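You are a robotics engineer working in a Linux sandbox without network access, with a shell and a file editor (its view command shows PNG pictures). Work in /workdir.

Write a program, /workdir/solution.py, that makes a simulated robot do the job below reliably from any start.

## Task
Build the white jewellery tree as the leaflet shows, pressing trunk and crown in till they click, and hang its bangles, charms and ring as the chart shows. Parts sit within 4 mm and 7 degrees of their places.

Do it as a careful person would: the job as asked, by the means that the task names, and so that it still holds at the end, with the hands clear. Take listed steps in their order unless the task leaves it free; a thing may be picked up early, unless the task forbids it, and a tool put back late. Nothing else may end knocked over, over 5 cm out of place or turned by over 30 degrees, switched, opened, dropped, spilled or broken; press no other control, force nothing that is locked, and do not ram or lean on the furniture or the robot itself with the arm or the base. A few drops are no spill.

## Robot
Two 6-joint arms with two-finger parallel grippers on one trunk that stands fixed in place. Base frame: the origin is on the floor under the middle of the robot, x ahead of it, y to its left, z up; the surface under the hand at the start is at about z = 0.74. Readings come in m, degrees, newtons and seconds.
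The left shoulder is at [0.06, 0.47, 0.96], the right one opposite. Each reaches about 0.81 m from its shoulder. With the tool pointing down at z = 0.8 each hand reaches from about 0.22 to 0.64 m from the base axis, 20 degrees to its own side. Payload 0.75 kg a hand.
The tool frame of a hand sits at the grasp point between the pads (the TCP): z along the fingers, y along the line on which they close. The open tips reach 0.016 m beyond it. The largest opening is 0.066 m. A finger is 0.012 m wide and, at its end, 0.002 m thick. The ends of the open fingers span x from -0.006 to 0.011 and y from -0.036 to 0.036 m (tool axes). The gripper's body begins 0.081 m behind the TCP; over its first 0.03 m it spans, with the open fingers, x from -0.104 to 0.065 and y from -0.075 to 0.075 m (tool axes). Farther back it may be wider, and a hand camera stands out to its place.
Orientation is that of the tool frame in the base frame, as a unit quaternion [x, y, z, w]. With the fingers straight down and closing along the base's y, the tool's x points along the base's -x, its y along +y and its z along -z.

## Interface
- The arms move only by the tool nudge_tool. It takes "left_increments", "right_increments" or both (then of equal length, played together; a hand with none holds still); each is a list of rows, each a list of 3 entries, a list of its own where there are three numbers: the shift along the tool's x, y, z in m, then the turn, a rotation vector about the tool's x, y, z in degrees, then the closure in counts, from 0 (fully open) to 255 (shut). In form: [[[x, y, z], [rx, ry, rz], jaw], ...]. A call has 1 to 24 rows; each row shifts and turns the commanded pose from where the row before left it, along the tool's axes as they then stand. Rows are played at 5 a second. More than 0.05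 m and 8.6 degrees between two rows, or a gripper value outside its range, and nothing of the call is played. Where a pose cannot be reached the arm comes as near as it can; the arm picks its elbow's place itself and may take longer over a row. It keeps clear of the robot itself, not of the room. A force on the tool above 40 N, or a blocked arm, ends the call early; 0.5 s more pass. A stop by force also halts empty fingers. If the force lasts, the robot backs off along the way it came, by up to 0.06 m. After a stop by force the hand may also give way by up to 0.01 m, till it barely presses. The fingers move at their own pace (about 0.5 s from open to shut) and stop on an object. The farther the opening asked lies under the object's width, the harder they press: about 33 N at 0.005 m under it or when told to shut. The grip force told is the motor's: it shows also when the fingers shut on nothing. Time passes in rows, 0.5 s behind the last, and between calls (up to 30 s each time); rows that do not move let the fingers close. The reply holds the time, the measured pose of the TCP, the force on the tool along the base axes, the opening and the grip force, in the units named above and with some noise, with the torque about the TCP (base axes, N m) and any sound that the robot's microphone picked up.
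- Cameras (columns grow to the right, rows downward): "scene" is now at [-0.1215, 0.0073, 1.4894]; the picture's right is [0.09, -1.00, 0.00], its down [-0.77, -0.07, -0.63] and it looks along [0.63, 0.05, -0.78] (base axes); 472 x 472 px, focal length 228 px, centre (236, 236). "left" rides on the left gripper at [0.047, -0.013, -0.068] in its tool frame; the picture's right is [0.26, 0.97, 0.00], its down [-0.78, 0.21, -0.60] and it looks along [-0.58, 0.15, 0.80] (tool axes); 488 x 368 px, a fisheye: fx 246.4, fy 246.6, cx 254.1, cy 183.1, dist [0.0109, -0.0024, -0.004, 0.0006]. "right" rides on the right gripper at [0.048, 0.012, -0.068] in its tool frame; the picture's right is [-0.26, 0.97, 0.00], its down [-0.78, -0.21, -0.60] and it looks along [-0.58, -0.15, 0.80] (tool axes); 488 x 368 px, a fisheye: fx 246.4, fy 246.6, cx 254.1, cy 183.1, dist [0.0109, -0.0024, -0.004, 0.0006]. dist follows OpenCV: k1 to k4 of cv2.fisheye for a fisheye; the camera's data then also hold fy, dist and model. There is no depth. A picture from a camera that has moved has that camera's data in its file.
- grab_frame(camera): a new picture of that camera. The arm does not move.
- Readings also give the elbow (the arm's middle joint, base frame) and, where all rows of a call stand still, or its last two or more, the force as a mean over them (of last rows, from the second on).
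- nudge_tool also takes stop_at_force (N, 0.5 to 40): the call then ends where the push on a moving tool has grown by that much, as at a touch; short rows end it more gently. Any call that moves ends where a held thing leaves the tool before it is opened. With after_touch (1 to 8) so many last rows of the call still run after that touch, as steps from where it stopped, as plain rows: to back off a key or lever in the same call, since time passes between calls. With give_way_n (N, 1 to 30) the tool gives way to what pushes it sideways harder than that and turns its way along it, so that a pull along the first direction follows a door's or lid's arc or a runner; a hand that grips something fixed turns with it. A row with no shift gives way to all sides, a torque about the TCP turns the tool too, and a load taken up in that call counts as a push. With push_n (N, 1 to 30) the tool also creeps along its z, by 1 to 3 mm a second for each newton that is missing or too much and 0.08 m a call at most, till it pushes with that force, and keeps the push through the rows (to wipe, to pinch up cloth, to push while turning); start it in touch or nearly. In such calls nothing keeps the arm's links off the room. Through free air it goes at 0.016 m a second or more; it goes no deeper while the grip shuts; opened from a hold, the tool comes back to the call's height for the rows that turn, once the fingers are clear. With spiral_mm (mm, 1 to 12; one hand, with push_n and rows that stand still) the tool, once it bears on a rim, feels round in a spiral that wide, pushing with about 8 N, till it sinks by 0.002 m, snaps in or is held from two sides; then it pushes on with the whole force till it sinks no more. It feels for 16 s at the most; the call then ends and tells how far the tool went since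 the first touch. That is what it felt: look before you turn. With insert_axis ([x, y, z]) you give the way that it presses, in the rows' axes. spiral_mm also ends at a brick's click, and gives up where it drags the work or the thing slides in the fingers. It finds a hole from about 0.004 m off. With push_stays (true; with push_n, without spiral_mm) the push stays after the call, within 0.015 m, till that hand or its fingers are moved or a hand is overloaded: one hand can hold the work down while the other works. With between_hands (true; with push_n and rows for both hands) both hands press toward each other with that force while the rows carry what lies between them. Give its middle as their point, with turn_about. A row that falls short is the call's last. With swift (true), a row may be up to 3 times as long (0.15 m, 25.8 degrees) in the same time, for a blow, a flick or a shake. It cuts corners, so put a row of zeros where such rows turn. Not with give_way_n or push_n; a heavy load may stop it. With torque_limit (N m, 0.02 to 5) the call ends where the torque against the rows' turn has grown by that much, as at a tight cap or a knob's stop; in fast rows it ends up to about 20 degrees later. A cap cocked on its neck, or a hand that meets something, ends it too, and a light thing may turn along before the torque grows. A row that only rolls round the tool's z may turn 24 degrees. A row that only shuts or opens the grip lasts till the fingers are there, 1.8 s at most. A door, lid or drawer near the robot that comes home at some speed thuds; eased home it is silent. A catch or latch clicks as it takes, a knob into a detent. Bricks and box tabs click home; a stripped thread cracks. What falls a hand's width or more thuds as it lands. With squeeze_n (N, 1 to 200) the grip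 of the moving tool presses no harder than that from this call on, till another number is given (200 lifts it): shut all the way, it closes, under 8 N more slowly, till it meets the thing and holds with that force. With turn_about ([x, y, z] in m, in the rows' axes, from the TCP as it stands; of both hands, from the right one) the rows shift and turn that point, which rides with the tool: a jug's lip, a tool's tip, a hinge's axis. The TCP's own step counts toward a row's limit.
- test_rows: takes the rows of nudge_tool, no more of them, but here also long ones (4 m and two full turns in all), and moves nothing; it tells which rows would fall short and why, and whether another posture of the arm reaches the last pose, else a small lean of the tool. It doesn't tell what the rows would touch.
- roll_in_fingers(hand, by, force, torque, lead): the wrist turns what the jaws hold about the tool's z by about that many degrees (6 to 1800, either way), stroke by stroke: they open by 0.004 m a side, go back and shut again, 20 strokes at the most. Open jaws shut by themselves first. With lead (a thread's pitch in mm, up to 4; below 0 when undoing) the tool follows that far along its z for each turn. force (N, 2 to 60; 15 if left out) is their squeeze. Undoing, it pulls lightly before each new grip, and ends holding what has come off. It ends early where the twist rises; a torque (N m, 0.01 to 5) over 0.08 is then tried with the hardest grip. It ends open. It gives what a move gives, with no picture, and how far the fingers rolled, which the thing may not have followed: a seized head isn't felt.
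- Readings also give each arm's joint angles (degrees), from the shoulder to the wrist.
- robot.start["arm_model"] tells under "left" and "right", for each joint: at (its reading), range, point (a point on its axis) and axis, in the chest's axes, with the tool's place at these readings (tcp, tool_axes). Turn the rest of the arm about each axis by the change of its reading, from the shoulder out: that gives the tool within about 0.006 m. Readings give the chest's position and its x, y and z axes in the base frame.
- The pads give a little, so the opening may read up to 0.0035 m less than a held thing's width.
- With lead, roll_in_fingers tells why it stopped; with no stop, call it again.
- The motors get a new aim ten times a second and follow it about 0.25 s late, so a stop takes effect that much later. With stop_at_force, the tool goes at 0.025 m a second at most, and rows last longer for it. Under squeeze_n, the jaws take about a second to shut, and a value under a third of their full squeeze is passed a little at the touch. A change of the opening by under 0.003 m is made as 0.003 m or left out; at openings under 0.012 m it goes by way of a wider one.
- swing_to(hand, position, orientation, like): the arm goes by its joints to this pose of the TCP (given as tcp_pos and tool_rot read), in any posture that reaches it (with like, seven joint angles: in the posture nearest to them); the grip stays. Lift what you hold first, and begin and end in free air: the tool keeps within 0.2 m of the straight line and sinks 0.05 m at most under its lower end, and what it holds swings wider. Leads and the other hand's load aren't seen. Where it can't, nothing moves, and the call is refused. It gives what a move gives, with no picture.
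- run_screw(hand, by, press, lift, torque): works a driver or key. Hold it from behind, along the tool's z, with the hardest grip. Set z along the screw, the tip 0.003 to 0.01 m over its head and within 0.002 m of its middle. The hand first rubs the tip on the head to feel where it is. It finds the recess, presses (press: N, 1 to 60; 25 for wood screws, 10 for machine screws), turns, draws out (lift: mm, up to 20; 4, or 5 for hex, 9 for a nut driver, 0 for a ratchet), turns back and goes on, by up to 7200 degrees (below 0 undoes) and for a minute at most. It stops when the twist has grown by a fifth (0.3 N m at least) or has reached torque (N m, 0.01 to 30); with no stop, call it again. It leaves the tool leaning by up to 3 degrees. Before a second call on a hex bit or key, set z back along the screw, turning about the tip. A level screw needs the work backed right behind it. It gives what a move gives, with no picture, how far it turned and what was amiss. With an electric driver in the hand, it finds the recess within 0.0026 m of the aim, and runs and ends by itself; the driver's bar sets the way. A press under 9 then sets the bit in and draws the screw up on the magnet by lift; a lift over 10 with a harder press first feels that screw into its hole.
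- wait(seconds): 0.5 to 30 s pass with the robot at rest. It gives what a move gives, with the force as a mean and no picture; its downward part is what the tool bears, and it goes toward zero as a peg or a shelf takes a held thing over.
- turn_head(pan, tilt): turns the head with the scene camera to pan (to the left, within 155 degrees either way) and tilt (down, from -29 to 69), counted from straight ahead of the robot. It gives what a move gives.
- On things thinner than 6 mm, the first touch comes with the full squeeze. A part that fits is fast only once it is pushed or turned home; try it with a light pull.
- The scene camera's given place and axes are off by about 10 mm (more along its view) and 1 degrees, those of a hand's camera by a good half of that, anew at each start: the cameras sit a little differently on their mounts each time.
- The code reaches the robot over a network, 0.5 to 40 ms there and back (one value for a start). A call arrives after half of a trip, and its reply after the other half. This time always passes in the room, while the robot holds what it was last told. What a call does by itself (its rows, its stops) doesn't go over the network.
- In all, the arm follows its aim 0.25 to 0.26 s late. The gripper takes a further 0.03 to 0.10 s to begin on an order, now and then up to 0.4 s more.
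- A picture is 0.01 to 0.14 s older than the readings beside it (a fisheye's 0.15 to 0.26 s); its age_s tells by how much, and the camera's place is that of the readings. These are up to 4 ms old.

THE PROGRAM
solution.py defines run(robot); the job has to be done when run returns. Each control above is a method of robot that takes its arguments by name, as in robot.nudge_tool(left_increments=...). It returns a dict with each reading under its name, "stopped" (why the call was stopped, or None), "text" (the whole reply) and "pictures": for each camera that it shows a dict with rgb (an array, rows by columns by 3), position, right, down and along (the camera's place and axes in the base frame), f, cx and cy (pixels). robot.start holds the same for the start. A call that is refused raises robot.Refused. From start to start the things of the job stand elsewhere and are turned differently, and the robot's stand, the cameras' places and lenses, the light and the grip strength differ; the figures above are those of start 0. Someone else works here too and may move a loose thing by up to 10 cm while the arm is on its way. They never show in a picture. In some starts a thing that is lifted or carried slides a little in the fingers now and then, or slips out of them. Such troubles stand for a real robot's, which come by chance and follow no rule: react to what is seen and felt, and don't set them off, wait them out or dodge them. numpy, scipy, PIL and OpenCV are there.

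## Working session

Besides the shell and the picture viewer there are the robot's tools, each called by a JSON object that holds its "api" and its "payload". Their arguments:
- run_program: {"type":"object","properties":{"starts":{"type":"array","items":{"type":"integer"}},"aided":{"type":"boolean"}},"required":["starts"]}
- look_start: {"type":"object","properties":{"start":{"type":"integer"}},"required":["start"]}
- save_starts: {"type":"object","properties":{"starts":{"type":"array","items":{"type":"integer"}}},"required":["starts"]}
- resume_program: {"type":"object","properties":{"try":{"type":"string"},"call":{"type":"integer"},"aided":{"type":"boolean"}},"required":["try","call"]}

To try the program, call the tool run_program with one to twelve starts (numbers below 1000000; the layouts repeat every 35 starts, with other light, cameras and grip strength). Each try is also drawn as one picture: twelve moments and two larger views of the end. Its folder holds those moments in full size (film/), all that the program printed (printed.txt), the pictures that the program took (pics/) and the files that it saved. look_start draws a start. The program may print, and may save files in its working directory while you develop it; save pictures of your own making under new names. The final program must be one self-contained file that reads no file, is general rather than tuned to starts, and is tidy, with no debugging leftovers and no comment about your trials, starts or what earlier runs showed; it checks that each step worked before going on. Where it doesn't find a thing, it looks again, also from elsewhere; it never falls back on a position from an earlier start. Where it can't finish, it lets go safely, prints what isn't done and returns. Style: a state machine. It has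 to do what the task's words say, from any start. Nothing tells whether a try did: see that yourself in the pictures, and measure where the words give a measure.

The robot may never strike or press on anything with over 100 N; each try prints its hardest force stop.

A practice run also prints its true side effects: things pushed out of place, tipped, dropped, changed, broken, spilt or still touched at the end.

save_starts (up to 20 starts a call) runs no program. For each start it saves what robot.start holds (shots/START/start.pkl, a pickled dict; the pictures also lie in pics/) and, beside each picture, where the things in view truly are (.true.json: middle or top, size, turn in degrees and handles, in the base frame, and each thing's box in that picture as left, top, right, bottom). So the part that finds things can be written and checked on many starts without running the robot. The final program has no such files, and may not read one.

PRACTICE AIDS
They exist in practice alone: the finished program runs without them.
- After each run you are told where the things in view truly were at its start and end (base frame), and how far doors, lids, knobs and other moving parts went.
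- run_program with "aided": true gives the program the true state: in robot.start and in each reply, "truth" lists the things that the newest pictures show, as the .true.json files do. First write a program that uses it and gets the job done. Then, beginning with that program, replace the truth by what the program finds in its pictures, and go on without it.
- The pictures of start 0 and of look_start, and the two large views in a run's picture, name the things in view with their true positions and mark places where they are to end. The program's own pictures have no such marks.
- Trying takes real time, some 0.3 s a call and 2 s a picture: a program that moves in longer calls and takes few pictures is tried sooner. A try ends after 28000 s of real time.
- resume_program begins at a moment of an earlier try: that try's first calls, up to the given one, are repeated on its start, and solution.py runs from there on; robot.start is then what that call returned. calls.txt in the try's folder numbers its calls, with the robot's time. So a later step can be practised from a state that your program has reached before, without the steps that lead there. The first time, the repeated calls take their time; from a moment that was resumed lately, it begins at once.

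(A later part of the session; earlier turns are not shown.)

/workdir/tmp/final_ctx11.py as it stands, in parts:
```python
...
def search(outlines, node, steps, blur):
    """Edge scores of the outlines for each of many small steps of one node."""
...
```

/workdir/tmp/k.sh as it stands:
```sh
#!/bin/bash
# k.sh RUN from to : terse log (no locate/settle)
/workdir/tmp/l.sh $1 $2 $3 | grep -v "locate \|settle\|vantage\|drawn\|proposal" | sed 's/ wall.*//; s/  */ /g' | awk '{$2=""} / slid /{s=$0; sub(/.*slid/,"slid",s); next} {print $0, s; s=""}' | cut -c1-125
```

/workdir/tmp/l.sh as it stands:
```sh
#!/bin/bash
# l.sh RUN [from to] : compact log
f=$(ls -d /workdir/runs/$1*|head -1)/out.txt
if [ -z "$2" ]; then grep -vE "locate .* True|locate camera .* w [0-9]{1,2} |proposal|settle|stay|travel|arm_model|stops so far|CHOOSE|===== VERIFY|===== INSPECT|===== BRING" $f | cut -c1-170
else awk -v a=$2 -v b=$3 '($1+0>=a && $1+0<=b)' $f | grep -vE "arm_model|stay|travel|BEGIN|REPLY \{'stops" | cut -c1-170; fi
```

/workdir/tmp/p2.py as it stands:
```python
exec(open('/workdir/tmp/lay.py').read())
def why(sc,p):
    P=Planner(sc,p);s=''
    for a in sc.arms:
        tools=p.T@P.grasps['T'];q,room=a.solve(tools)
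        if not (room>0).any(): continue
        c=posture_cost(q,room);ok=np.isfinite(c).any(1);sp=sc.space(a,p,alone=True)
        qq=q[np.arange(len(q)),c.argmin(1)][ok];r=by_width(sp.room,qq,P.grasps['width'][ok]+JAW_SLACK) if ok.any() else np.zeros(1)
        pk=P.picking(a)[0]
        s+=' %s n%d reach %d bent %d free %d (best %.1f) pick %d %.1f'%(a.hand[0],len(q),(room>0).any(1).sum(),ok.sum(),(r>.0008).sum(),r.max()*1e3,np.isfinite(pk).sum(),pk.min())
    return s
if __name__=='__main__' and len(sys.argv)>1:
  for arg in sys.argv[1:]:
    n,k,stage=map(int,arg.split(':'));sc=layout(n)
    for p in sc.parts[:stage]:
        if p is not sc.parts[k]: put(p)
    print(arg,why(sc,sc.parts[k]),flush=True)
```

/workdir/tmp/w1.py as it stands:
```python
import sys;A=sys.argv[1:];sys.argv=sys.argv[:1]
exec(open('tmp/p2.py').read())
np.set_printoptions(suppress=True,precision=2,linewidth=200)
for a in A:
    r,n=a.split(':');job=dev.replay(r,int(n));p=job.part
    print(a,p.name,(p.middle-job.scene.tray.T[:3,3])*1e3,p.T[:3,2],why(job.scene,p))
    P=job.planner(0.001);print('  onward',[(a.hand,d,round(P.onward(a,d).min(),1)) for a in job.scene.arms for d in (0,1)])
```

{"api": "run_program", "payload": {"starts": [58,60,61,62,63,64,65,66,67,77]}}

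```text
start 58: the program ran to its end; ended at 3151 s after 1808 calls; force stops 0; side effects: none; picture: runs/025_start58/film.png
truly, at the start (base frame, m): long bough middle [0.341, 0.281, 0.789], turned 90.0 degrees; purple resin bangle middle [0.575, -0.215, 0.783], turned 0.0 degrees; long bough middle [0.388, 0.281, 0.789], turned 90.0 degrees; teal resin bangle middle [0.575, -0.267, 0.783], turned 0.0 degrees; medium bough middle [0.435, 0.272, 0.789], turned 90.0 degrees; red resin bangle middle [0.575, -0.319, 0.783], turned 0.0 degrees; medium bough middle [0.482, 0.272, 0.789], turned 90.0 degrees; yellow resin bangle middle [0.483, -0.215, 0.783], turned 0.0 degrees; short bough middle [0.528, 0.263, 0.79], turned 90.0 degrees; blue resin bangle middle [0.483, -0.267, 0.783], turned 0.0 degrees; short bough middle [0.575, 0.263, 0.79], turned 90.0 degrees; orange resin bangle middle [0.483, -0.319, 0.783], turned 0.0 degrees; heart hoop charm middle [0.393, -0.3, 0.781], turned 0.0 degrees; square hoop charm middle [0.393, -0.345, 0.781], turned 0.0 degrees; ring spur middle [0.591, -0.079, 0.781], turned -170.0 degrees; green resin ring middle [0.372, -0.429, 0.745], turned -161.0 degrees
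truly, at the end (base frame, m): long bough middle [0.55, -0.096, 0.869], turned -67.0 degrees; purple resin bangle middle [0.556, -0.108, 0.844], turned 22.0 degrees; long bough middle [0.47, 0.096, 0.869], turned 113.0 degrees; teal resin bangle middle [0.463, 0.108, 0.844], turned 22.0 degrees; medium bough middle [0.467, -0.084, 0.945], turned -116.0 degrees; red resin bangle middle [0.466, -0.088, 0.919], turned -24.0 degrees; medium bough middle [0.553, 0.084, 0.945], turned 64.0 degrees; yellow resin bangle middle [0.553, 0.088, 0.919], turned -29.0 degrees; short bough middle [0.542, -0.079, 1.005], turned -68.0 degrees; blue resin bangle middle [0.54, -0.076, 0.98], turned 23.0 degrees; short bough middle [0.478, 0.079, 1.005], turned 112.0 degrees; orange resin bangle middle [0.478, 0.078, 0.98], turned 21.0 degrees; heart hoop charm middle [0.485, -0.042, 1.035], turned -30.0 degrees; square hoop charm middle [0.535, 0.041, 1.035], turned -2.0 degrees; ring spur middle [0.455, 0.0, 0.788], turned -93.0 degrees; green resin ring middle [0.455, -0.001, 0.785], turned 2.0 degrees
hand_over: the held thing left the tool
pick: the right arm is held up
inspect: the held thing left the tool
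bring: the held thing left the tool
hand_over: the held thing left the tool
pick: the left arm is held up
The tree is built and hung.

start 60: the program ran to its end; ended at 3700 s after 2003 calls; force stops 0; side effects: none; picture: runs/025_start60/film.png
truly, at the start (base frame, m): long bough middle [0.391, 0.331, 0.789], turned 90.0 degrees; purple resin bangle middle [0.625, -0.165, 0.783], turned 0.0 degrees; long bough middle [0.438, 0.331, 0.789], turned 90.0 degrees; teal resin bangle middle [0.625, -0.217, 0.783], turned 0.0 degrees; medium bough middle [0.485, 0.322, 0.789], turned 90.0 degrees; red resin bangle middle [0.625, -0.269, 0.783], turned 0.0 degrees; medium bough middle [0.532, 0.322, 0.789], turned 90.0 degrees; yellow resin bangle middle [0.533, -0.165, 0.783], turned 0.0 degrees; short bough middle [0.578, 0.313, 0.79], turned 90.0 degrees; blue resin bangle middle [0.533, -0.217, 0.783], turned 0.0 degrees; short bough middle [0.625, 0.313, 0.79], turned 90.0 degrees; orange resin bangle middle [0.533, -0.269, 0.783], turned 0.0 degrees; heart hoop charm middle [0.443, -0.25, 0.781], turned 0.0 degrees; square hoop charm middle [0.443, -0.295, 0.781], turned 0.0 degrees; ring spur middle [0.528, 0.226, 0.781], turned -119.0 degrees; green resin ring middle [0.354, -0.296, 0.756], turned -2.0 degrees
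truly, at the end (base frame, m): long bough middle [0.601, -0.046, 0.869], turned -67.0 degrees; purple resin bangle middle [0.608, -0.06, 0.844], turned 24.0 degrees; long bough middle [0.52, 0.145, 0.869], turned 113.0 degrees; teal resin bangle middle [0.513, 0.158, 0.844], turned 53.0 degrees; medium bough middle [0.518, -0.035, 0.945], turned -116.0 degrees; red resin bangle middle [0.518, -0.038, 0.92], turned -26.0 degrees; medium bough middle [0.604, 0.134, 0.945], turned 64.0 degrees; yellow resin bangle middle [0.605, 0.139, 0.92], turned -31.0 degrees; short bough middle [0.593, -0.029, 1.005], turned -68.0 degrees; blue resin bangle middle [0.593, -0.028, 0.98], turned 21.0 degrees; short bough middle [0.528, 0.128, 1.005], turned 112.0 degrees; orange resin bangle middle [0.53, 0.125, 0.98], turned 39.0 degrees; heart hoop charm middle [0.536, 0.008, 1.035], turned -31.0 degrees; square hoop charm middle [0.585, 0.091, 1.035], turned 150.0 degrees; ring spur middle [0.506, 0.049, 0.788], turned 179.0 degrees; long trunk piece middle [0.561, 0.049, 0.81], turned 89.0 degrees
inspect: the held thing left the tool
bring: the held thing left the tool
inspect: the held thing left the tool
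inspect: the held thing left the tool
survey: the green ring is nowhere to be seen
survey: the green ring is nowhere to be seen
survey: the green ring is nowhere to be seen
survey: the green ring is nowhere to be seen

start 61: the program ran to its end; ended at 3695 s after 1768 calls; force stops 0; side effects: jt trunk short on the floor; picture: runs/025_start61/film.png
truly, at the start (base frame, m): long bough middle [0.391, 0.331, 0.789], turned 90.0 degrees; purple resin bangle middle [0.625, -0.165, 0.783], turned 0.0 degrees; long bough middle [0.438, 0.331, 0.789], turned 90.0 degrees; teal resin bangle middle [0.625, -0.217, 0.783], turned 0.0 degrees; medium bough middle [0.485, 0.322, 0.789], turned 90.0 degrees; red resin bangle middle [0.625, -0.269, 0.783], turned 0.0 degrees; medium bough middle [0.532, 0.322, 0.789], turned 90.0 degrees; yellow resin bangle middle [0.533, -0.165, 0.783], turned 0.0 degrees; short bough middle [0.578, 0.313, 0.79], turned 90.0 degrees; blue resin bangle middle [0.533, -0.217, 0.783], turned 0.0 degrees; short bough middle [0.625, 0.313, 0.79], turned 90.0 degrees; orange resin bangle middle [0.533, -0.269, 0.783], turned 0.0 degrees; heart hoop charm middle [0.443, -0.25, 0.781], turned 0.0 degrees; square hoop charm middle [0.443, -0.295, 0.781], turned 0.0 degrees; ring spur middle [0.553, -0.119, 0.781], turned 53.0 degrees; green resin ring middle [0.35, -0.215, 0.756], turned 12.0 degrees
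truly, at the end (base frame, m): long bough middle [0.601, -0.045, 0.869], turned -66.0 degrees; purple resin bangle middle [0.608, -0.057, 0.844], turned 24.0 degrees; long bough middle [0.519, 0.145, 0.869], turned 114.0 degrees; teal resin bangle middle [0.513, 0.157, 0.844], turned -168.0 degrees; medium bough middle [0.517, -0.035, 0.945], turned -116.0 degrees; red resin bangle middle [0.517, -0.039, 0.92], turned -25.0 degrees; medium bough middle [0.603, 0.134, 0.945], turned 64.0 degrees; yellow resin bangle middle [0.605, 0.14, 0.92], turned 142.0 degrees; short bough middle [0.578, 0.313, 0.79], turned 90.0 degrees; blue resin bangle middle [0.533, -0.217, 0.783], turned 0.0 degrees; short bough middle [0.625, 0.313, 0.79], turned 90.0 degrees; orange resin bangle middle [0.533, -0.269, 0.783], turned 0.0 degrees; heart hoop charm middle [0.443, -0.25, 0.781], turned 0.0 degrees; ring spur middle [0.391, 0.07, 0.782], turned 89.0 degrees; green resin ring middle [0.35, -0.215, 0.756], turned 12.0 degrees; long trunk piece middle [0.56, 0.05, 0.81], turned 90.0 degrees
inspect: the held thing left the tool
survey: the short trunk is nowhere to be seen
survey: the short trunk is nowhere to be seen
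survey: the short trunk is nowhere to be seen
survey: the short trunk is nowhere to be seen
survey: the short trunk is nowhere to be seen
survey: the short trunk is nowhere to be seen
survey: the short trunk is nowhere to be seen
survey: the short trunk is nowhere to be seen
survey: the short trunk is nowhere to be seen
survey: the short trunk is nowhere to be seen
survey: the short trunk is nowhere to be seen
survey: the short trunk is nowhere to be seen

start 62: the program ran to its end; ended at 3605 s after 2012 calls; force stops 0; side effects: jt bough long is still touched; picture: runs/025_start62/film.png
truly, at the start (base frame, m): long bough middle [0.341, 0.331, 0.789], turned 90.0 degrees; purple resin bangle middle [0.575, -0.165, 0.783], turned 0.0 degrees; long bough middle [0.388, 0.331, 0.789], turned 90.0 degrees; teal resin bangle middle [0.575, -0.217, 0.783], turned 0.0 degrees; medium bough middle [0.435, 0.322, 0.789], turned 90.0 degrees; red resin bangle middle [0.575, -0.269, 0.783], turned 0.0 degrees; medium bough middle [0.482, 0.322, 0.789], turned 90.0 degrees; yellow resin bangle middle [0.483, -0.165, 0.783], turned 0.0 degrees; short bough middle [0.528, 0.313, 0.79], turned 90.0 degrees; blue resin bangle middle [0.483, -0.217, 0.783], turned 0.0 degrees; short bough middle [0.575, 0.313, 0.79], turned 90.0 degrees; orange resin bangle middle [0.483, -0.269, 0.783], turned 0.0 degrees; heart hoop charm middle [0.393, -0.25, 0.781], turned 0.0 degrees; square hoop charm middle [0.393, -0.295, 0.781], turned 0.0 degrees; ring spur middle [0.647, 0.097, 0.77], turned 40.0 degrees; green resin ring middle [0.571, -0.307, 0.756], turned -85.0 degrees
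truly, at the end (base frame, m): long bough middle [0.444, -0.048, 0.861], turned -19.0 degrees; purple resin bangle middle [0.575, -0.165, 0.784], turned 0.0 degrees; long bough middle [0.468, 0.145, 0.869], turned 114.0 degrees; teal resin bangle middle [0.462, 0.156, 0.844], turned 37.0 degrees; medium bough middle [0.466, -0.034, 0.945], turned -116.0 degrees; red resin bangle middle [0.466, -0.04, 0.919], turned -26.0 degrees; medium bough middle [0.552, 0.134, 0.945], turned 64.0 degrees; yellow resin bangle middle [0.553, 0.139, 0.919], turned -19.0 degrees; short bough middle [0.541, -0.029, 1.005], turned -68.0 degrees; blue resin bangle middle [0.54, -0.026, 0.98], turned 22.0 degrees; short bough middle [0.478, 0.129, 1.005], turned 112.0 degrees; orange resin bangle middle [0.477, 0.132, 0.98], turned 39.0 degrees; heart hoop charm middle [0.484, 0.008, 1.035], turned -32.0 degrees; square hoop charm middle [0.397, 0.009, 0.753], turned 179.0 degrees; ring spur middle [0.454, 0.05, 0.788], turned 91.0 degrees; green resin ring middle [0.454, 0.049, 0.785], turned -147.0 degrees
bring: the held thing left the tool
pick: the right arm is held up
pick: the right arm is held up
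pick: the right arm is held up
pick: the right arm is held up
pick: the right arm is held up
pick: the right arm is held up
pick: the right arm is held up
inspect: the held thing left the tool
inspect: the held thing left the tool
pick: the right arm is held up
bring: the held thing left the tool
pick: the fingers have missed the square charm
pick: the square charm is not where it was
pick: no hand can take the square charm
pick: no hand can take the square charm
pick: the right arm is held up

start 63: the program ran to its end; ended at 2949 s after 1809 calls; force stops 0; side effects: none; picture: runs/025_start63/film.png
truly, at the start (base frame, m): long bough middle [0.391, 0.231, 0.789], turned 90.0 degrees; purple resin bangle middle [0.625, -0.265, 0.783], turned 0.0 degrees; long bough middle [0.438, 0.231, 0.789], turned 90.0 degrees; teal resin bangle middle [0.625, -0.317, 0.783], turned 0.0 degrees; medium bough middle [0.485, 0.222, 0.789], turned 90.0 degrees; red resin bangle middle [0.625, -0.369, 0.783], turned 0.0 degrees; medium bough middle [0.532, 0.222, 0.789], turned 90.0 degrees; yellow resin bangle middle [0.533, -0.265, 0.783], turned 0.0 degrees; short bough middle [0.578, 0.213, 0.79], turned 90.0 degrees; blue resin bangle middle [0.533, -0.317, 0.783], turned 0.0 degrees; short bough middle [0.625, 0.213, 0.79], turned 90.0 degrees; orange resin bangle middle [0.533, -0.369, 0.783], turned 0.0 degrees; heart hoop charm middle [0.443, -0.35, 0.781], turned 0.0 degrees; square hoop charm middle [0.443, -0.395, 0.781], turned 0.0 degrees; ring spur middle [0.654, 0.072, 0.781], turned 52.0 degrees; green resin ring middle [0.633, -0.223, 0.756], turned 63.0 degrees
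truly, at the end (base frame, m): long bough middle [0.603, -0.145, 0.869], turned -66.0 degrees; purple resin bangle middle [0.609, -0.157, 0.844], turned 24.0 degrees; long bough middle [0.52, 0.045, 0.869], turned 114.0 degrees; teal resin bangle middle [0.513, 0.059, 0.843], turned 24.0 degrees; medium bough middle [0.519, -0.135, 0.945], turned -116.0 degrees; red resin bangle middle [0.518, -0.139, 0.92], turned -25.0 degrees; medium bough middle [0.604, 0.035, 0.945], turned 64.0 degrees; yellow resin bangle middle [0.604, 0.038, 0.92], turned -13.0 degrees; short bough middle [0.595, -0.128, 1.005], turned -66.0 degrees; blue resin bangle middle [0.594, -0.126, 0.98], turned 171.0 degrees; short bough middle [0.527, 0.028, 1.005], turned 114.0 degrees; orange resin bangle middle [0.528, 0.026, 0.98], turned 22.0 degrees; heart hoop charm middle [0.538, -0.091, 1.035], turned -14.0 degrees; square hoop charm middle [0.585, -0.008, 1.035], turned 153.0 degrees; ring spur middle [0.506, -0.05, 0.788], turned 0.0 degrees; green resin ring middle [0.507, -0.048, 0.785], turned 112.0 degrees
hand_over: the held thing left the tool
pick: the spur is not where it was
insert: the long left bough does not go in
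inspect: the held thing left the tool
bring: the held thing left the tool
bring: the held thing left the tool
The tree is built and hung.

start 64: the program ran to its end; ended at 3044 s after 1801 calls; force stops 0; side effects: none; picture: runs/025_start64/film.png
truly, at the start (base frame, m): long bough middle [0.341, 0.281, 0.789], turned 90.0 degrees; purple resin bangle middle [0.575, -0.215, 0.783], turned 0.0 degrees; long bough middle [0.388, 0.281, 0.789], turned 90.0 degrees; teal resin bangle middle [0.575, -0.267, 0.783], turned 0.0 degrees; medium bough middle [0.435, 0.272, 0.789], turned 90.0 degrees; red resin bangle middle [0.575, -0.319, 0.783], turned 0.0 degrees; medium bough middle [0.482, 0.272, 0.789], turned 90.0 degrees; yellow resin bangle middle [0.483, -0.215, 0.783], turned 0.0 degrees; short bough middle [0.528, 0.263, 0.79], turned 90.0 degrees; blue resin bangle middle [0.483, -0.267, 0.783], turned 0.0 degrees; short bough middle [0.575, 0.263, 0.79], turned 90.0 degrees; orange resin bangle middle [0.483, -0.319, 0.783], turned 0.0 degrees; heart hoop charm middle [0.393, -0.3, 0.781], turned 0.0 degrees; square hoop charm middle [0.393, -0.345, 0.781], turned 0.0 degrees; ring spur middle [0.64, 0.096, 0.77], turned -22.0 degrees; green resin ring middle [0.338, -0.44, 0.745], turned -165.0 degrees
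truly, at the end (base frame, m): long bough middle [0.551, -0.095, 0.869], turned -66.0 degrees; purple resin bangle middle [0.556, -0.106, 0.844], turned 18.0 degrees; long bough middle [0.47, 0.096, 0.869], turned 114.0 degrees; teal resin bangle middle [0.464, 0.107, 0.844], turned 23.0 degrees; medium bough middle [0.468, -0.085, 0.945], turned -116.0 degrees; red resin bangle middle [0.467, -0.089, 0.92], turned -26.0 degrees; medium bough middle [0.553, 0.085, 0.945], turned 64.0 degrees; yellow resin bangle middle [0.554, 0.089, 0.92], turned 130.0 degrees; short bough middle [0.542, -0.079, 1.005], turned -68.0 degrees; blue resin bangle middle [0.542, -0.076, 0.98], turned 20.0 degrees; short bough middle [0.478, 0.079, 1.005], turned 112.0 degrees; orange resin bangle middle [0.478, 0.077, 0.98], turned 22.0 degrees; heart hoop charm middle [0.486, -0.041, 1.035], turned -29.0 degrees; square hoop charm middle [0.535, 0.042, 1.035], turned 179.0 degrees; ring spur middle [0.455, 0.0, 0.788], turned -91.0 degrees; green resin ring middle [0.455, 0.001, 0.785], turned 50.0 degrees
survey: the right arm has fallen short
bring: the held thing left the tool
inspect: the held thing left the tool
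bring: the held thing left the tool
hand_over: the held thing left the tool
survey: the left arm has fallen short
The tree is built and hung.

start 65: the program ran to its end; ended at 2902 s after 1757 calls; force stops 0; side effects: none; picture: runs/025_start65/film.png
truly, at the start (base frame, m): long bough middle [0.391, 0.231, 0.789], turned 90.0 degrees; purple resin bangle middle [0.625, -0.265, 0.783], turned 0.0 degrees; long bough middle [0.438, 0.231, 0.789], turned 90.0 degrees; teal resin bangle middle [0.625, -0.317, 0.783], turned 0.0 degrees; medium bough middle [0.485, 0.222, 0.789], turned 90.0 degrees; red resin bangle middle [0.625, -0.369, 0.783], turned 0.0 degrees; medium bough middle [0.532, 0.222, 0.789], turned 90.0 degrees; yellow resin bangle middle [0.533, -0.265, 0.783], turned 0.0 degrees; short bough middle [0.578, 0.213, 0.79], turned 90.0 degrees; blue resin bangle middle [0.533, -0.317, 0.783], turned 0.0 degrees; short bough middle [0.625, 0.213, 0.79], turned 90.0 degrees; orange resin bangle middle [0.533, -0.369, 0.783], turned 0.0 degrees; heart hoop charm middle [0.443, -0.35, 0.781], turned 0.0 degrees; square hoop charm middle [0.443, -0.395, 0.781], turned 0.0 degrees; ring spur middle [0.671, -0.099, 0.77], turned -112.0 degrees; green resin ring middle [0.639, -0.475, 0.745], turned -114.0 degrees
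truly, at the end (base frame, m): long bough middle [0.604, -0.145, 0.869], turned -65.0 degrees; purple resin bangle middle [0.61, -0.157, 0.844], turned 24.0 degrees; long bough middle [0.52, 0.044, 0.869], turned 115.0 degrees; teal resin bangle middle [0.512, 0.058, 0.843], turned 26.0 degrees; medium bough middle [0.52, -0.135, 0.945], turned -115.0 degrees; red resin bangle middle [0.521, -0.138, 0.92], turned -21.0 degrees; medium bough middle [0.604, 0.034, 0.945], turned 64.0 degrees; yellow resin bangle middle [0.606, 0.04, 0.919], turned 158.0 degrees; short bough middle [0.595, -0.129, 1.005], turned -67.0 degrees; blue resin bangle middle [0.596, -0.129, 0.98], turned 23.0 degrees; short bough middle [0.529, 0.028, 1.005], turned 113.0 degrees; orange resin bangle middle [0.529, 0.026, 0.98], turned 23.0 degrees; heart hoop charm middle [0.539, -0.09, 1.035], turned 105.0 degrees; square hoop charm middle [0.588, -0.007, 1.035], turned 150.0 degrees; ring spur middle [0.507, -0.051, 0.788], turned -90.0 degrees; green resin ring middle [0.508, -0.051, 0.785], turned 10.0 degrees
inspect: the held thing left the tool
hand_over: the held thing left the tool
bring: the held thing left the tool
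bring: the held thing left the tool
The tree is built and hung.

start 66: the program ran to its end; ended at 2816 s after 1704 calls; force stops 0; side effects: none; picture: runs/025_start66/film.png
truly, at the start (base frame, m): long bough middle [0.341, 0.281, 0.789], turned 90.0 degrees; purple resin bangle middle [0.575, -0.215, 0.783], turned 0.0 degrees; long bough middle [0.388, 0.281, 0.789], turned 90.0 degrees; teal resin bangle middle [0.575, -0.267, 0.783], turned 0.0 degrees; medium bough middle [0.435, 0.272, 0.789], turned 90.0 degrees; red resin bangle middle [0.575, -0.319, 0.783], turned 0.0 degrees; medium bough middle [0.482, 0.272, 0.789], turned 90.0 degrees; yellow resin bangle middle [0.483, -0.215, 0.783], turned 0.0 degrees; short bough middle [0.528, 0.263, 0.79], turned 90.0 degrees; blue resin bangle middle [0.483, -0.267, 0.783], turned 0.0 degrees; short bough middle [0.575, 0.263, 0.79], turned 90.0 degrees; orange resin bangle middle [0.483, -0.319, 0.783], turned 0.0 degrees; heart hoop charm middle [0.393, -0.3, 0.781], turned 0.0 degrees; square hoop charm middle [0.393, -0.345, 0.781], turned 0.0 degrees; ring spur middle [0.297, 0.26, 0.781], turned 159.0 degrees; green resin ring middle [0.269, -0.1, 0.745], turned 101.0 degrees
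truly, at the end (base frame, m): long bough middle [0.552, -0.095, 0.869], turned -66.0 degrees; purple resin bangle middle [0.558, -0.108, 0.844], turned 23.0 degrees; long bough middle [0.469, 0.095, 0.869], turned 114.0 degrees; teal resin bangle middle [0.462, 0.108, 0.843], turned 24.0 degrees; medium bough middle [0.468, -0.085, 0.945], turned -116.0 degrees; red resin bangle middle [0.467, -0.091, 0.919], turned -26.0 degrees; medium bough middle [0.553, 0.084, 0.945], turned 64.0 degrees; yellow resin bangle middle [0.555, 0.09, 0.919], turned 111.0 degrees; short bough middle [0.543, -0.079, 1.005], turned -67.0 degrees; blue resin bangle middle [0.543, -0.078, 0.98], turned 23.0 degrees; short bough middle [0.478, 0.078, 1.005], turned 113.0 degrees; orange resin bangle middle [0.479, 0.077, 0.98], turned 25.0 degrees; heart hoop charm middle [0.486, -0.043, 1.035], turned -30.0 degrees; square hoop charm middle [0.535, 0.042, 1.035], turned 150.0 degrees; long trunk piece middle [0.51, 0.0, 0.81], turned 90.0 degrees; medium trunk piece middle [0.51, 0.0, 0.893], turned -90.0 degrees
inspect: the held thing left the tool
inspect: the held thing left the tool
bring: the held thing left the tool
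bring: the held thing left the tool
find: the left arm has fallen short
The tree is built and hung.

start 67: the program ran to its end; ended at 3668 s after 1871 calls; force stops 0; side effects: none; picture: runs/025_start67/film.png
truly, at the start (base frame, m): long bough middle [0.341, 0.281, 0.789], turned 90.0 degrees; purple resin bangle middle [0.575, -0.215, 0.783], turned 0.0 degrees; long bough middle [0.388, 0.281, 0.789], turned 90.0 degrees; teal resin bangle middle [0.575, -0.267, 0.783], turned 0.0 degrees; medium bough middle [0.435, 0.272, 0.789], turned 90.0 degrees; red resin bangle middle [0.575, -0.319, 0.783], turned 0.0 degrees; medium bough middle [0.482, 0.272, 0.789], turned 90.0 degrees; yellow resin bangle middle [0.483, -0.215, 0.783], turned 0.0 degrees; short bough middle [0.528, 0.263, 0.79], turned 90.0 degrees; blue resin bangle middle [0.483, -0.267, 0.783], turned 0.0 degrees; short bough middle [0.575, 0.263, 0.79], turned 90.0 degrees; orange resin bangle middle [0.483, -0.319, 0.783], turned 0.0 degrees; heart hoop charm middle [0.393, -0.3, 0.781], turned 0.0 degrees; square hoop charm middle [0.393, -0.345, 0.781], turned 0.0 degrees; ring spur middle [0.666, -0.081, 0.77], turned 42.0 degrees; green resin ring middle [0.324, -0.406, 0.745], turned -76.0 degrees
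truly, at the end (base frame, m): long bough middle [0.552, -0.095, 0.869], turned -66.0 degrees; purple resin bangle middle [0.559, -0.107, 0.844], turned 24.0 degrees; long bough middle [0.468, 0.095, 0.869], turned 114.0 degrees; teal resin bangle middle [0.461, 0.107, 0.844], turned 21.0 degrees; medium bough middle [0.469, -0.085, 0.945], turned -115.0 degrees; red resin bangle middle [0.467, -0.09, 0.919], turned -24.0 degrees; medium bough middle [0.552, 0.085, 0.945], turned 65.0 degrees; yellow resin bangle middle [0.551, 0.085, 0.92], turned -14.0 degrees; short bough middle [0.449, 0.509, 0.745], turned 92.0 degrees; blue resin bangle middle [0.483, -0.267, 0.783], turned 0.0 degrees; short bough middle [0.478, 0.079, 1.005], turned 112.0 degrees; orange resin bangle middle [0.479, 0.077, 0.98], turned 24.0 degrees; heart hoop charm middle [0.486, -0.04, 1.035], turned -33.0 degrees; square hoop charm middle [0.72, 0.04, 0.742], turned 77.0 degrees; ring spur middle [0.689, -0.125, 0.749], turned -150.0 degrees; green resin ring middle [0.324, -0.406, 0.745], turned -76.0 degrees
inspect: the held thing left the tool
pick: the right arm is held up
pick: the right arm has fallen short
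pick: no hand can take the spur
pick: no hand can take the spur
inspect: the held thing left the tool
survey: the short right bough is nowhere to be seen
survey: the short right bough is nowhere to be seen
pick: no hand can take the short right bough
pick: no hand can take the short right bough
bring: the held thing left the tool
bring: the left arm has fallen short
bring: the held thing left the tool
pick: no hand can take the square charm
pick: no hand can take the square charm
survey: the short right bough is nowhere to be seen
survey: the short right bough is nowhere to be seen
survey: the short right bough is nowhere to be seen

start 77: the program ran to its end; ended at 3035 s after 1767 calls; force stops 0; side effects: none; picture: runs/025_start77/film.png
truly, at the start (base frame, m): long bough middle [0.391, 0.281, 0.789], turned 90.0 degrees; purple resin bangle middle [0.625, -0.215, 0.783], turned 0.0 degrees; long bough middle [0.438, 0.281, 0.789], turned 90.0 degrees; teal resin bangle middle [0.625, -0.267, 0.783], turned 0.0 degrees; medium bough middle [0.485, 0.272, 0.789], turned 90.0 degrees; red resin bangle middle [0.625, -0.319, 0.783], turned 0.0 degrees; medium bough middle [0.532, 0.272, 0.789], turned 90.0 degrees; yellow resin bangle middle [0.533, -0.215, 0.783], turned 0.0 degrees; short bough middle [0.578, 0.263, 0.79], turned 90.0 degrees; blue resin bangle middle [0.533, -0.267, 0.783], turned 0.0 degrees; short bough middle [0.625, 0.263, 0.79], turned 90.0 degrees; orange resin bangle middle [0.533, -0.319, 0.783], turned 0.0 degrees; ring spur middle [0.45, -0.07, 0.781], turned -6.0 degrees; green resin ring middle [0.322, -0.077, 0.745], turned -14.0 degrees; long trunk piece middle [0.658, 0.23, 0.768], turned 155.0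 degrees; medium trunk piece middle [0.345, 0.014, 0.763], turned 84.0 degrees
truly, at the end (base frame, m): long bough middle [0.599, -0.097, 0.869], turned -66.0 degrees; purple resin bangle middle [0.606, -0.109, 0.844], turned 23.0 degrees; long bough middle [0.518, 0.094, 0.869], turned 114.0 degrees; teal resin bangle middle [0.511, 0.107, 0.843], turned 39.0 degrees; medium bough middle [0.515, -0.085, 0.945], turned -117.0 degrees; red resin bangle middle [0.514, -0.091, 0.919], turned -26.0 degrees; medium bough middle [0.602, 0.083, 0.945], turned 63.0 degrees; yellow resin bangle middle [0.603, 0.087, 0.92], turned 137.0 degrees; short bough middle [0.59, -0.08, 1.005], turned -69.0 degrees; blue resin bangle middle [0.589, -0.079, 0.98], turned 21.0 degrees; short bough middle [0.528, 0.078, 1.005], turned 111.0 degrees; orange resin bangle middle [0.529, 0.076, 0.98], turned 22.0 degrees; heart hoop charm middle [0.533, -0.042, 1.035], turned -32.0 degrees; square hoop charm middle [0.473, -0.271, 0.766], turned -173.0 degrees; ring spur middle [0.504, -0.001, 0.788], turned 2.0 degrees; green resin ring middle [0.503, -0.001, 0.785], turned 37.0 degrees
bring: the held thing left the tool
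inspect: the held thing left the tool
bring: the held thing left the tool
inspect: the held thing left the tool
pick: no hand can take the square charm
pick: no hand can take the square charm
pick: no hand can take the square charm
pick: no hand can take the square charm
pick: no hand can take the square charm
pick: no hand can take the square charm
Not in place: square charm
```

```bash
cd /workdir; for r in 58 60 61 62 63 64 65 66 67 77; do echo "== $r"; grep SETBACK runs/025_start$r/out.txt | grep -v "left the tool" | sed 's/SETBACK //;s/  */ /g' | awk '{$2="";print}' | cut -c1-80 | uniq -f1 | tr '\n' ';'; echo; done
```

```text
== 58
433  DROP long right bough [-97.96 -19.89 145.37];525  PICK the right arm is held up;764  DROP medium right bough [-30.32 151.62 78.81];1308  DROP yellow bangle [115.98 239.58 136.93];1542  DROP square charm [-63.37 -59.37 148.44];1649  PICK the left arm is held up;
== 60
576  DROP medium right bough [ 9.72 -233.8 186.42];1195  DROP red bangle [-19.33 -76.16 281.65];1472  DROP square charm [ -5.68 -211.12 141.12];1756  DROP green ring [ -75.9 -182.54 126.77];1842  SURVEY the green ring is nowhere to be seen;
== 61
201  DROP short trunk [-190.58 -75.33 68.52];282  SURVEY the short trunk is nowhere to be seen;
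== 62
362  DROP long right bough [ 104.06 -110.73 183.51];430  PICK the right arm is held up;1068  DROP short left bough [-37.17 334.53 60.69];1327  DROP yellow bangle [ -98.73 -165.49 140.75];1384  PICK the right arm is held up;1652  DROP square charm [-93.55 -26.93 248.97];1732  PICK the fingers have missed the square charm;1747  PICK the square charm is not where it was;1770  PICK no hand can take the square charm;1855  PICK the right arm is held up;
== 63
79  DROP long trunk [-73.04 -6.48 140.39];562  PICK the spur is not where it was;737  INSERT the long left bough does not go in;1053  DROP short left bough [ 22.22 239.65 145.71];1539  DROP blue bangle [-68. -79.74 136.95];1700  DROP square charm [105.37 162.97 329.12];
== 64
51  SURVEY the right arm has fallen short;119  DROP long trunk [ 35.37 183.74 120.99];410  DROP long right bough [-72.45 128.12 170.16];1318  DROP red bangle [-54.22 -43.16 209.42];1531  DROP square charm [-71.08 30.68 89.2 ];1599  SURVEY the left arm has fallen short;
== 65
523  DROP long left bough [-106.76 233.57 90.41];876  DROP short right bough [-95.25 225.31 192.2 ];1159  DROP green ring [-17.68 18.07 98.18];1647  DROP heart charm [-70.55 48.02 143.07];
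== 66
609  DROP medium left bough [-57.4 126.48 151.04];875  DROP short left bough [-22.98 268.61 69.62];1079  DROP green ring [ 1.24 -0.91 97.16];1569  DROP heart charm [-59.94 35.46 188.71];1618  FIND the left arm has fallen short;
== 67
299  DROP spur [ 164.25 -103.1 67.2 ];344  PICK the right arm is held up;366  PICK the right arm has fallen short;386  PICK no hand can take the spur;735  DROP short right bough [143.92 424.35 265.67];844  SURVEY the short right bough is nowhere to be seen;976  PICK no hand can take the short right bough;1203  DROP yellow bangle [132.07 160.43 222.58];1386  BRING the left arm has fallen short;1460  DROP square charm [109.56 100.63 339.84];1539  PICK no hand can take the square charm;1703  SURVEY the short right bough is nowhere to be seen;
== 77
752  DROP short left bough [ 18.26 155.87 320.54];940  DROP spur [-47.6 -67.51 96.76];1101  DROP green ring [-23.58 -15.78 97.94];1502  DROP square charm [ -6.13 -281.02 150.81];1605  PICK no hand can take the square charm;
```

```bash
cd /workdir && export OMP_NUM_THREADS=1 OPENBLAS_NUM_THREADS=1; tmp/k.sh 025_start62 1700 1860 | cut -c1-150 | grep -v REVIEW; tmp/k.sh 025_start58 1625 1700 | cut -c1-150;  tmp/k.sh 025_start58 500 560 | cut -c1-150; python3 tmp/w1.py 025_start77:1605 025_start67:386 025_start67:976 025_start67:1539 025_start62:1770 2>&1 | cut -c1-250
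```

```text
1712  FOUND square charm True 0.45 [-20.1 51.33 21.97] [-0.97 0.01 -0.23] 
1721  ===== PICK square charm 
1721  plan left (6.1, 0) 0.003 home 
1732  grip left 0.0 0.0044 22.5 [-16.25 5.24 0. ] 
1732  SETBACK PICK the fingers have missed the square charm 
1732  ===== RECOVER square charm 
1735  ===== FIND square charm 
1743  ===== PICK square charm 
1743  plan left (9.2, 0) 0.003 home 
1747  SETBACK PICK the square charm is not where it was 
1747  ===== RECOVER square charm 
1762  REBASE [458.76 43.4 740. -0. -0. 0. ] 
1762  REBASE [55.05 -0.04 32.65 0.04 0.02 -0.13] 
1762  ===== FIND square charm 
1770  ===== PICK square charm 
1770  SETBACK PICK no hand can take the square charm 
1770  ===== RECOVER square charm 
1770  ===== FIND square charm 
1776  ===== PICK square charm 
1776  SETBACK PICK no hand can take the square charm 
1776  ===== RECOVER square charm 
1776  ===== CHOOSE square charm 
1792  ===== CHOOSE 
1792  ===== PICK heart charm 
1792  plan right (8.9, 0) 0.0 home 
1800  grip right 0.0307 0.031 32.4 [ 0. -0.19 7.64] 
1800  ===== DRAW heart charm 
1802  rose [-1.51 -0.66 37.37] [-0.8, -0.3, -0.6] 
1802  ===== INSPECT heart charm 
1807  place cost 0.5 slid [ 0.23 0.26 -0.51 -0.88 -1.79 0.7 ]
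1807  ===== BRING heart charm 
1813  ===== HANG heart charm 
1815  at [-22.94 -37.81 33.7 ] slid [ 0.38 0.02 -0.46 -0.2 -1.03 -0.37]
1818  at [-21.74 -38.09 31.97] slid [ 0.51 0.01 -0.59 -0.12 -1.33 -0.28]
1821  at [-13.4 -22.54 29.18] slid [ 0.59 0.06 -0.69 0.03 -1.58 -0.05]
1824  at [ -6.81 -10.45 14.38] slid [ 0.19 -0.07 -0.44 -0.24 -0.5 0.01]
1827  at [-0.04 -0.08 8.17] slid [ 0.23 0. -0.36 -0.15 -0.72 -0.06]
1828  ===== RELEASE heart charm 
1833  ===== VERIFY heart charm 
1835  VERIFY heart charm True True [-0.56 -0.32 -0.42] [ 0.32 -0.42 -0.57 -0.5 -0.14 -0.99] 
1835  ===== CHOOSE heart charm 
1835  ===== FIND long right bough 
1843  ===== PICK long right bough 
1843  plan right (49.6, 0) 0.005 home 
1855  SETBACK PICK the right arm is held up 
1855  ===== RECOVER long right bough 
1857  ===== FIND long right bough 
1632  views 19 [array([0.92, 1. , 1.09]), array([1. , 0.99, 1.02])] 
1632  REBASE [449.55 -7.31 740. -0. -0. -0.01] 
1632  REBASE [55.27 0.06 32.59 0.04 0.05 0.04] 
1632  FOUND square charm True 0.75 [-95.6 -23.79 13.9 ] [-0.03 -0.06 1. ] 
1632  ===== FIND square charm 
1639  ===== PICK square charm 
1639  plan left (15.2, 0) 0.0 home 
1649  SETBACK PICK the left arm is held up 
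1649  ===== RECOVER square charm 
1651  ===== FIND square charm 
1659  ===== PICK square charm 
1659  plan left (15.4, 0) 0.003 home 
1675  grip left 0.0278 0.029 32.7 [ 0. -20.77 6.54] 
1675  ===== DRAW square charm 
1677  rose [-1.48 2.66 32.69] [11.3, -13.1, -0.6] 
1677  ===== INSPECT square charm 
1682  place cost 6.7 slid [-0.18 1.68 -1.7 -2.6 -1.29 2.74]
1682  ===== BRING square charm 
1687  ===== HANG square charm 
1689  at [18.28 36.45 31.22] slid [ 0.03 0.09 0.07 0.46 0.04 -0.36]
1697  at [22.13 37.37 29.05] slid [ 0.17 0.12 -0.32 0.42 0.4 -0.09]
509  views 17 [array([0.92, 1. , 1.09]), array([1. , 0.99, 1.02])] 
509  REBASE [449.53 -7.35 740. -0. -0. 0. ] 
509  REBASE [55.15 0.03 32.54 0.02 0.02 0.06] 
509  FOUND long right bough True 0.82 [-165.92 -0.34 15.53] [-0.44 -0.9 0.04] 
509  FOUND spur True 0.78 [-115.23 -85.98 39.76] [0. 0. 1.] 
509  FOUND green ring True 0.60 [ -82.95 -429.73 4.15] [-0.03 -0.01 1. ] 
509  ===== FIND long right bough 
515  ===== PICK long right bough 
515  plan right (8.6, 0) 0.0 home 
525  SETBACK PICK the right arm is held up 
525  ===== RECOVER long right bough 
527  ===== FIND long right bough 
536  ===== PICK long right bough 
536  plan right (29.3, 2) 0.0 home 
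545  grip right 0.0058 0.0062 33.2 [ 1.5 86.5 26.26] 
545  ===== DRAW long right bough 
547  rose [ 1.57 1.84 38.08] [-2.8, -3.8, -1.5] 
547  ===== INSPECT long right bough 
551  place cost 50.0 slid [ 0.44 -0.09 -0.84 0.84 -0.08 3.95]
551  ===== HAND_OVER long right bough 
551  pass 25.5 [ 60. 48. 68. 28. 27. -19.] [ 15. 29. 106. 69. 76. 148.] 
025_start77:1605 square charm [ 67.26 105.24  24.94] [-0.1  -0.93  0.34]  l n714 reach 168 bent 168 free 0 (best -8.3) pick 0 inf
  onward [('left', 0, np.float64(3.0)), ('left', 1, np.float64(inf)), ('right', 0, np.float64(inf)), ('right', 1, np.float64(11.3))]
025_start67:386 spur [ 232.54 -122.08    8.85] [ 0.53 -0.82 -0.22]  r n3648 reach 123 bent 115 free 0 (best -3.5) pick 0 inf
  onward [('left', 0, np.float64(0.6)), ('left', 1, np.float64(inf)), ('right', 0, np.float64(0.8)), ('right', 1, np.float64(inf))]
025_start67:976 short right bough [ 99.2  -42.57  25.5 ] [0.38 0.24 0.89]  l n4051 reach 81 bent 81 free 0 (best -6.4) pick 0 inf r n4051 reach 560 bent 551 free 0 (best -8.7) pick 0 inf
  onward [('left', 0, np.float64(3.1)), ('left', 1, np.float64(inf)), ('right', 0, np.float64(inf)), ('right', 1, np.float64(11.5))]
025_start67:1539 square charm [ 55.81 102.6   23.34] [-0.06 -0.91  0.42]  l n726 reach 203 bent 193 free 0 (best -5.9) pick 0 inf r n726 reach 33 bent 33 free 0 (best -5.7) pick 0 inf
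  onward [('left', 0, np.float64(2.7)), ('left', 1, np.float64(inf)), ('right', 0, np.float64(inf)), ('right', 1, np.float64(11.2))]
025_start62:1770 square charm [-20.21  52.79   4.62] [-0.97  0.03 -0.25]  l n726 reach 224 bent 224 free 0 (best -5.8) pick 0 inf r n726 reach 106 bent 106 free 0 (best -5.8) pick 0 inf
  onward [('left', 0, np.float64(3.0)), ('left', 1, np.float64(inf)), ('right', 0, np.float64(inf)), ('right', 1, np.float64(11.4))]
```

View /workdir/runs/025_start60/film.png

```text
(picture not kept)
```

```bash
cd /workdir && export OMP_NUM_THREADS=1 OPENBLAS_NUM_THREADS=1; python3 - <<'E'
import glob,re,collections
D=collections.defaultdict(list)
for f in sorted(glob.glob('runs/02[45]_*/out.txt')):
    st=None;last=None
    for l in open(f):
        w=l.split()
        if '=====' in w:
            if st=='FIND' and w[3]=='PICK' and last: D[last[0]].append((last[1],f[7]+':'+f[14:16]+':'+w[0]))
            st=w[3];last=None
        m=re.search(r'locate (.*) blur \S+ share (\S+)',l)
        if m and m[1]!='camera': last=(m[1].split()[-1] if 'charm' not in m[1] else m[1],float(m[2]))
for k,v in D.items():
    v.sort();print(k,len(v),'median',v[len(v)//2][0],v[:12])
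E
grep -h "green ring" runs/025_start60/out.txt | awk '$1>1750' | grep "proposal\|FOUND" | head -8 | cut -c1-120; tmp/l.sh 025_start58 1644 1650 | cut -c1-220;  tmp/l.sh 025_start58 521 526 | cut -c1-220
```

```text
trunk 49 median 0.73 [(0.47, '4:59:286'), (0.53, '4:53:185'), (0.59, '4:43:153'), (0.59, '4:55:61'), (0.6, '4:56:254'), (0.61, '4:59:124'), (0.62, '5:63:233'), (0.64, '4:52:209'), (0.64, '4:53:132'), (0.65, '5:63:171'), (0.66, '4:56:74'), (0.67, '4:48:247')]
spur 33 median 0.66 [(0.43, '4:48:994'), (0.43, '4:53:779'), (0.45, '4:52:799'), (0.54, '4:36:717'), (0.54, '5:62:804'), (0.54, '5:67:328'), (0.57, '4:39:74'), (0.58, '5:67:393'), (0.59, '5:67:360'), (0.59, '5:67:386'), (0.6, '5:64:714'), (0.61, '4:55:566')]
ring 23 median 0.56 [(0.34, '5:58:1132'), (0.44, '4:43:952'), (0.44, '5:65:1141'), (0.46, '4:52:877'), (0.46, '4:55:919'), (0.47, '4:42:157'), (0.47, '4:53:1370'), (0.47, '4:56:891'), (0.48, '5:64:1095'), (0.48, '5:77:1080'), (0.5, '5:66:1061'), (0.56, '4:36:1113')]
crown 7 median 0.69 [(0.62, '4:39:504'), (0.66, '5:77:254'), (0.67, '4:43:282'), (0.69, '5:66:246'), (0.71, '5:63:294'), (0.75, '4:52:286'), (0.75, '5:60:256')]
bough 25 median 0.8 [(0.52, '5:67:976'), (0.59, '5:67:983'), (0.68, '5:64:460'), (0.71, '4:39:1279'), (0.72, '5:58:536'), (0.74, '5:58:515'), (0.78, '4:52:726'), (0.78, '5:62:471'), (0.78, '5:62:493'), (0.79, '5:62:419'), (0.8, '5:62:1865'), (0.8, '5:62:439')]
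bangle 8 median 0.64 [(0.46, '5:60:1314'), (0.5, '5:62:1378'), (0.55, '4:43:1084'), (0.62, '5:58:1342'), (0.64, '5:62:1394'), (0.64, '5:63:1589'), (0.67, '5:64:1363'), (0.78, '5:67:1270')]
square charm 17 median 0.47 [(0.33, '5:67:1547'), (0.34, '5:77:1736'), (0.35, '5:67:1539'), (0.37, '5:77:1685'), (0.38, '5:77:1612'), (0.39, '5:62:1721'), (0.39, '5:77:1605'), (0.47, '5:77:1729'), (0.47, '5:77:1743'), (0.48, '5:62:1770'), (0.5, '4:59:1337'), (0.51, '5:62:1743')]
heart charm 2 median 0.77 [(0.72, '5:66:1629'), (0.77, '5:65:1689')]
1645 2884.9 locate camera blur 0.9 share 0.78 w 167 True  [ 0.3  -0.18 -0.07 -0.08 -0.26 -0.07] [0.22 0.27 0.15 0.1  0.06 0.04] | 0.69/115 0.98/52 0.00/0 0.00/0 0.00/0 0.
1645 2884.9 locate square charm blur 1.8 share 0.87 w 67 True  [-0.84  0.28 -2.01 -0.01 -0.29  0.44] [0.16 0.12 0.42 0.82 1.08 0.26] |
1647 2886.7 locate camera blur 0.5 share 0.74 w 124 True  [ 0.5  -0.28  0.15 -0.15 -0.04  0.02] [0.17 0.2  0.13 0.08 0.06 0.04] | 0.61/81 0.98/43 0.00/0 0.00/0 0.00/0 0.0
1647 2886.7 locate square charm blur 2.3 share 0.81 w 60 True  [-0.58  0.08 -0.46 -0.01 -0.13  0.52] [0.15 0.13 0.45 1.   1.21 0.23] |
1649 2889.0 SETBACK PICK the left arm is held up
1649 2889.0 ===== RECOVER square charm wall 4072 cpu 380 mem 201
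 521  943.7 locate camera blur 0.8 share 0.73 w 287 True  [-1.81 -0.55  0.62 -0.08  0.24  0.04] [0.22 0.2  0.15 0.06 0.06 0.04] | 0.70/137 0.76/42 0.74/36 0.77/42 0.73/30
 521  943.7 locate long right bough blur 2.4 share 0.75 w 94 True  [-1.76  1.03  1.51  0.03  0.76 -0.64] [0.39 0.46 0.2  0.18 0.54 0.49] |
 523  945.6 locate camera blur 0.4 share 0.72 w 226 True  [-0.46 -0.21 -0.11 -0.09  0.01 -0.04] [0.17 0.15 0.13 0.05 0.06 0.04] | 0.68/97 0.83/45 0.72/38 0.73/39 0.58/7 0
 523  945.6 locate long right bough blur 3.0 share 0.60 w 92 True  [ 0.64  1.42  0.03  0.32 -0.29 -0.86] [0.36 0.44 0.17 0.17 0.5  0.48] |
 525  948.0 SETBACK PICK the right arm is held up
 525  948.0 ===== RECOVER long right bough wall 1363 cpu 143 mem 246
```

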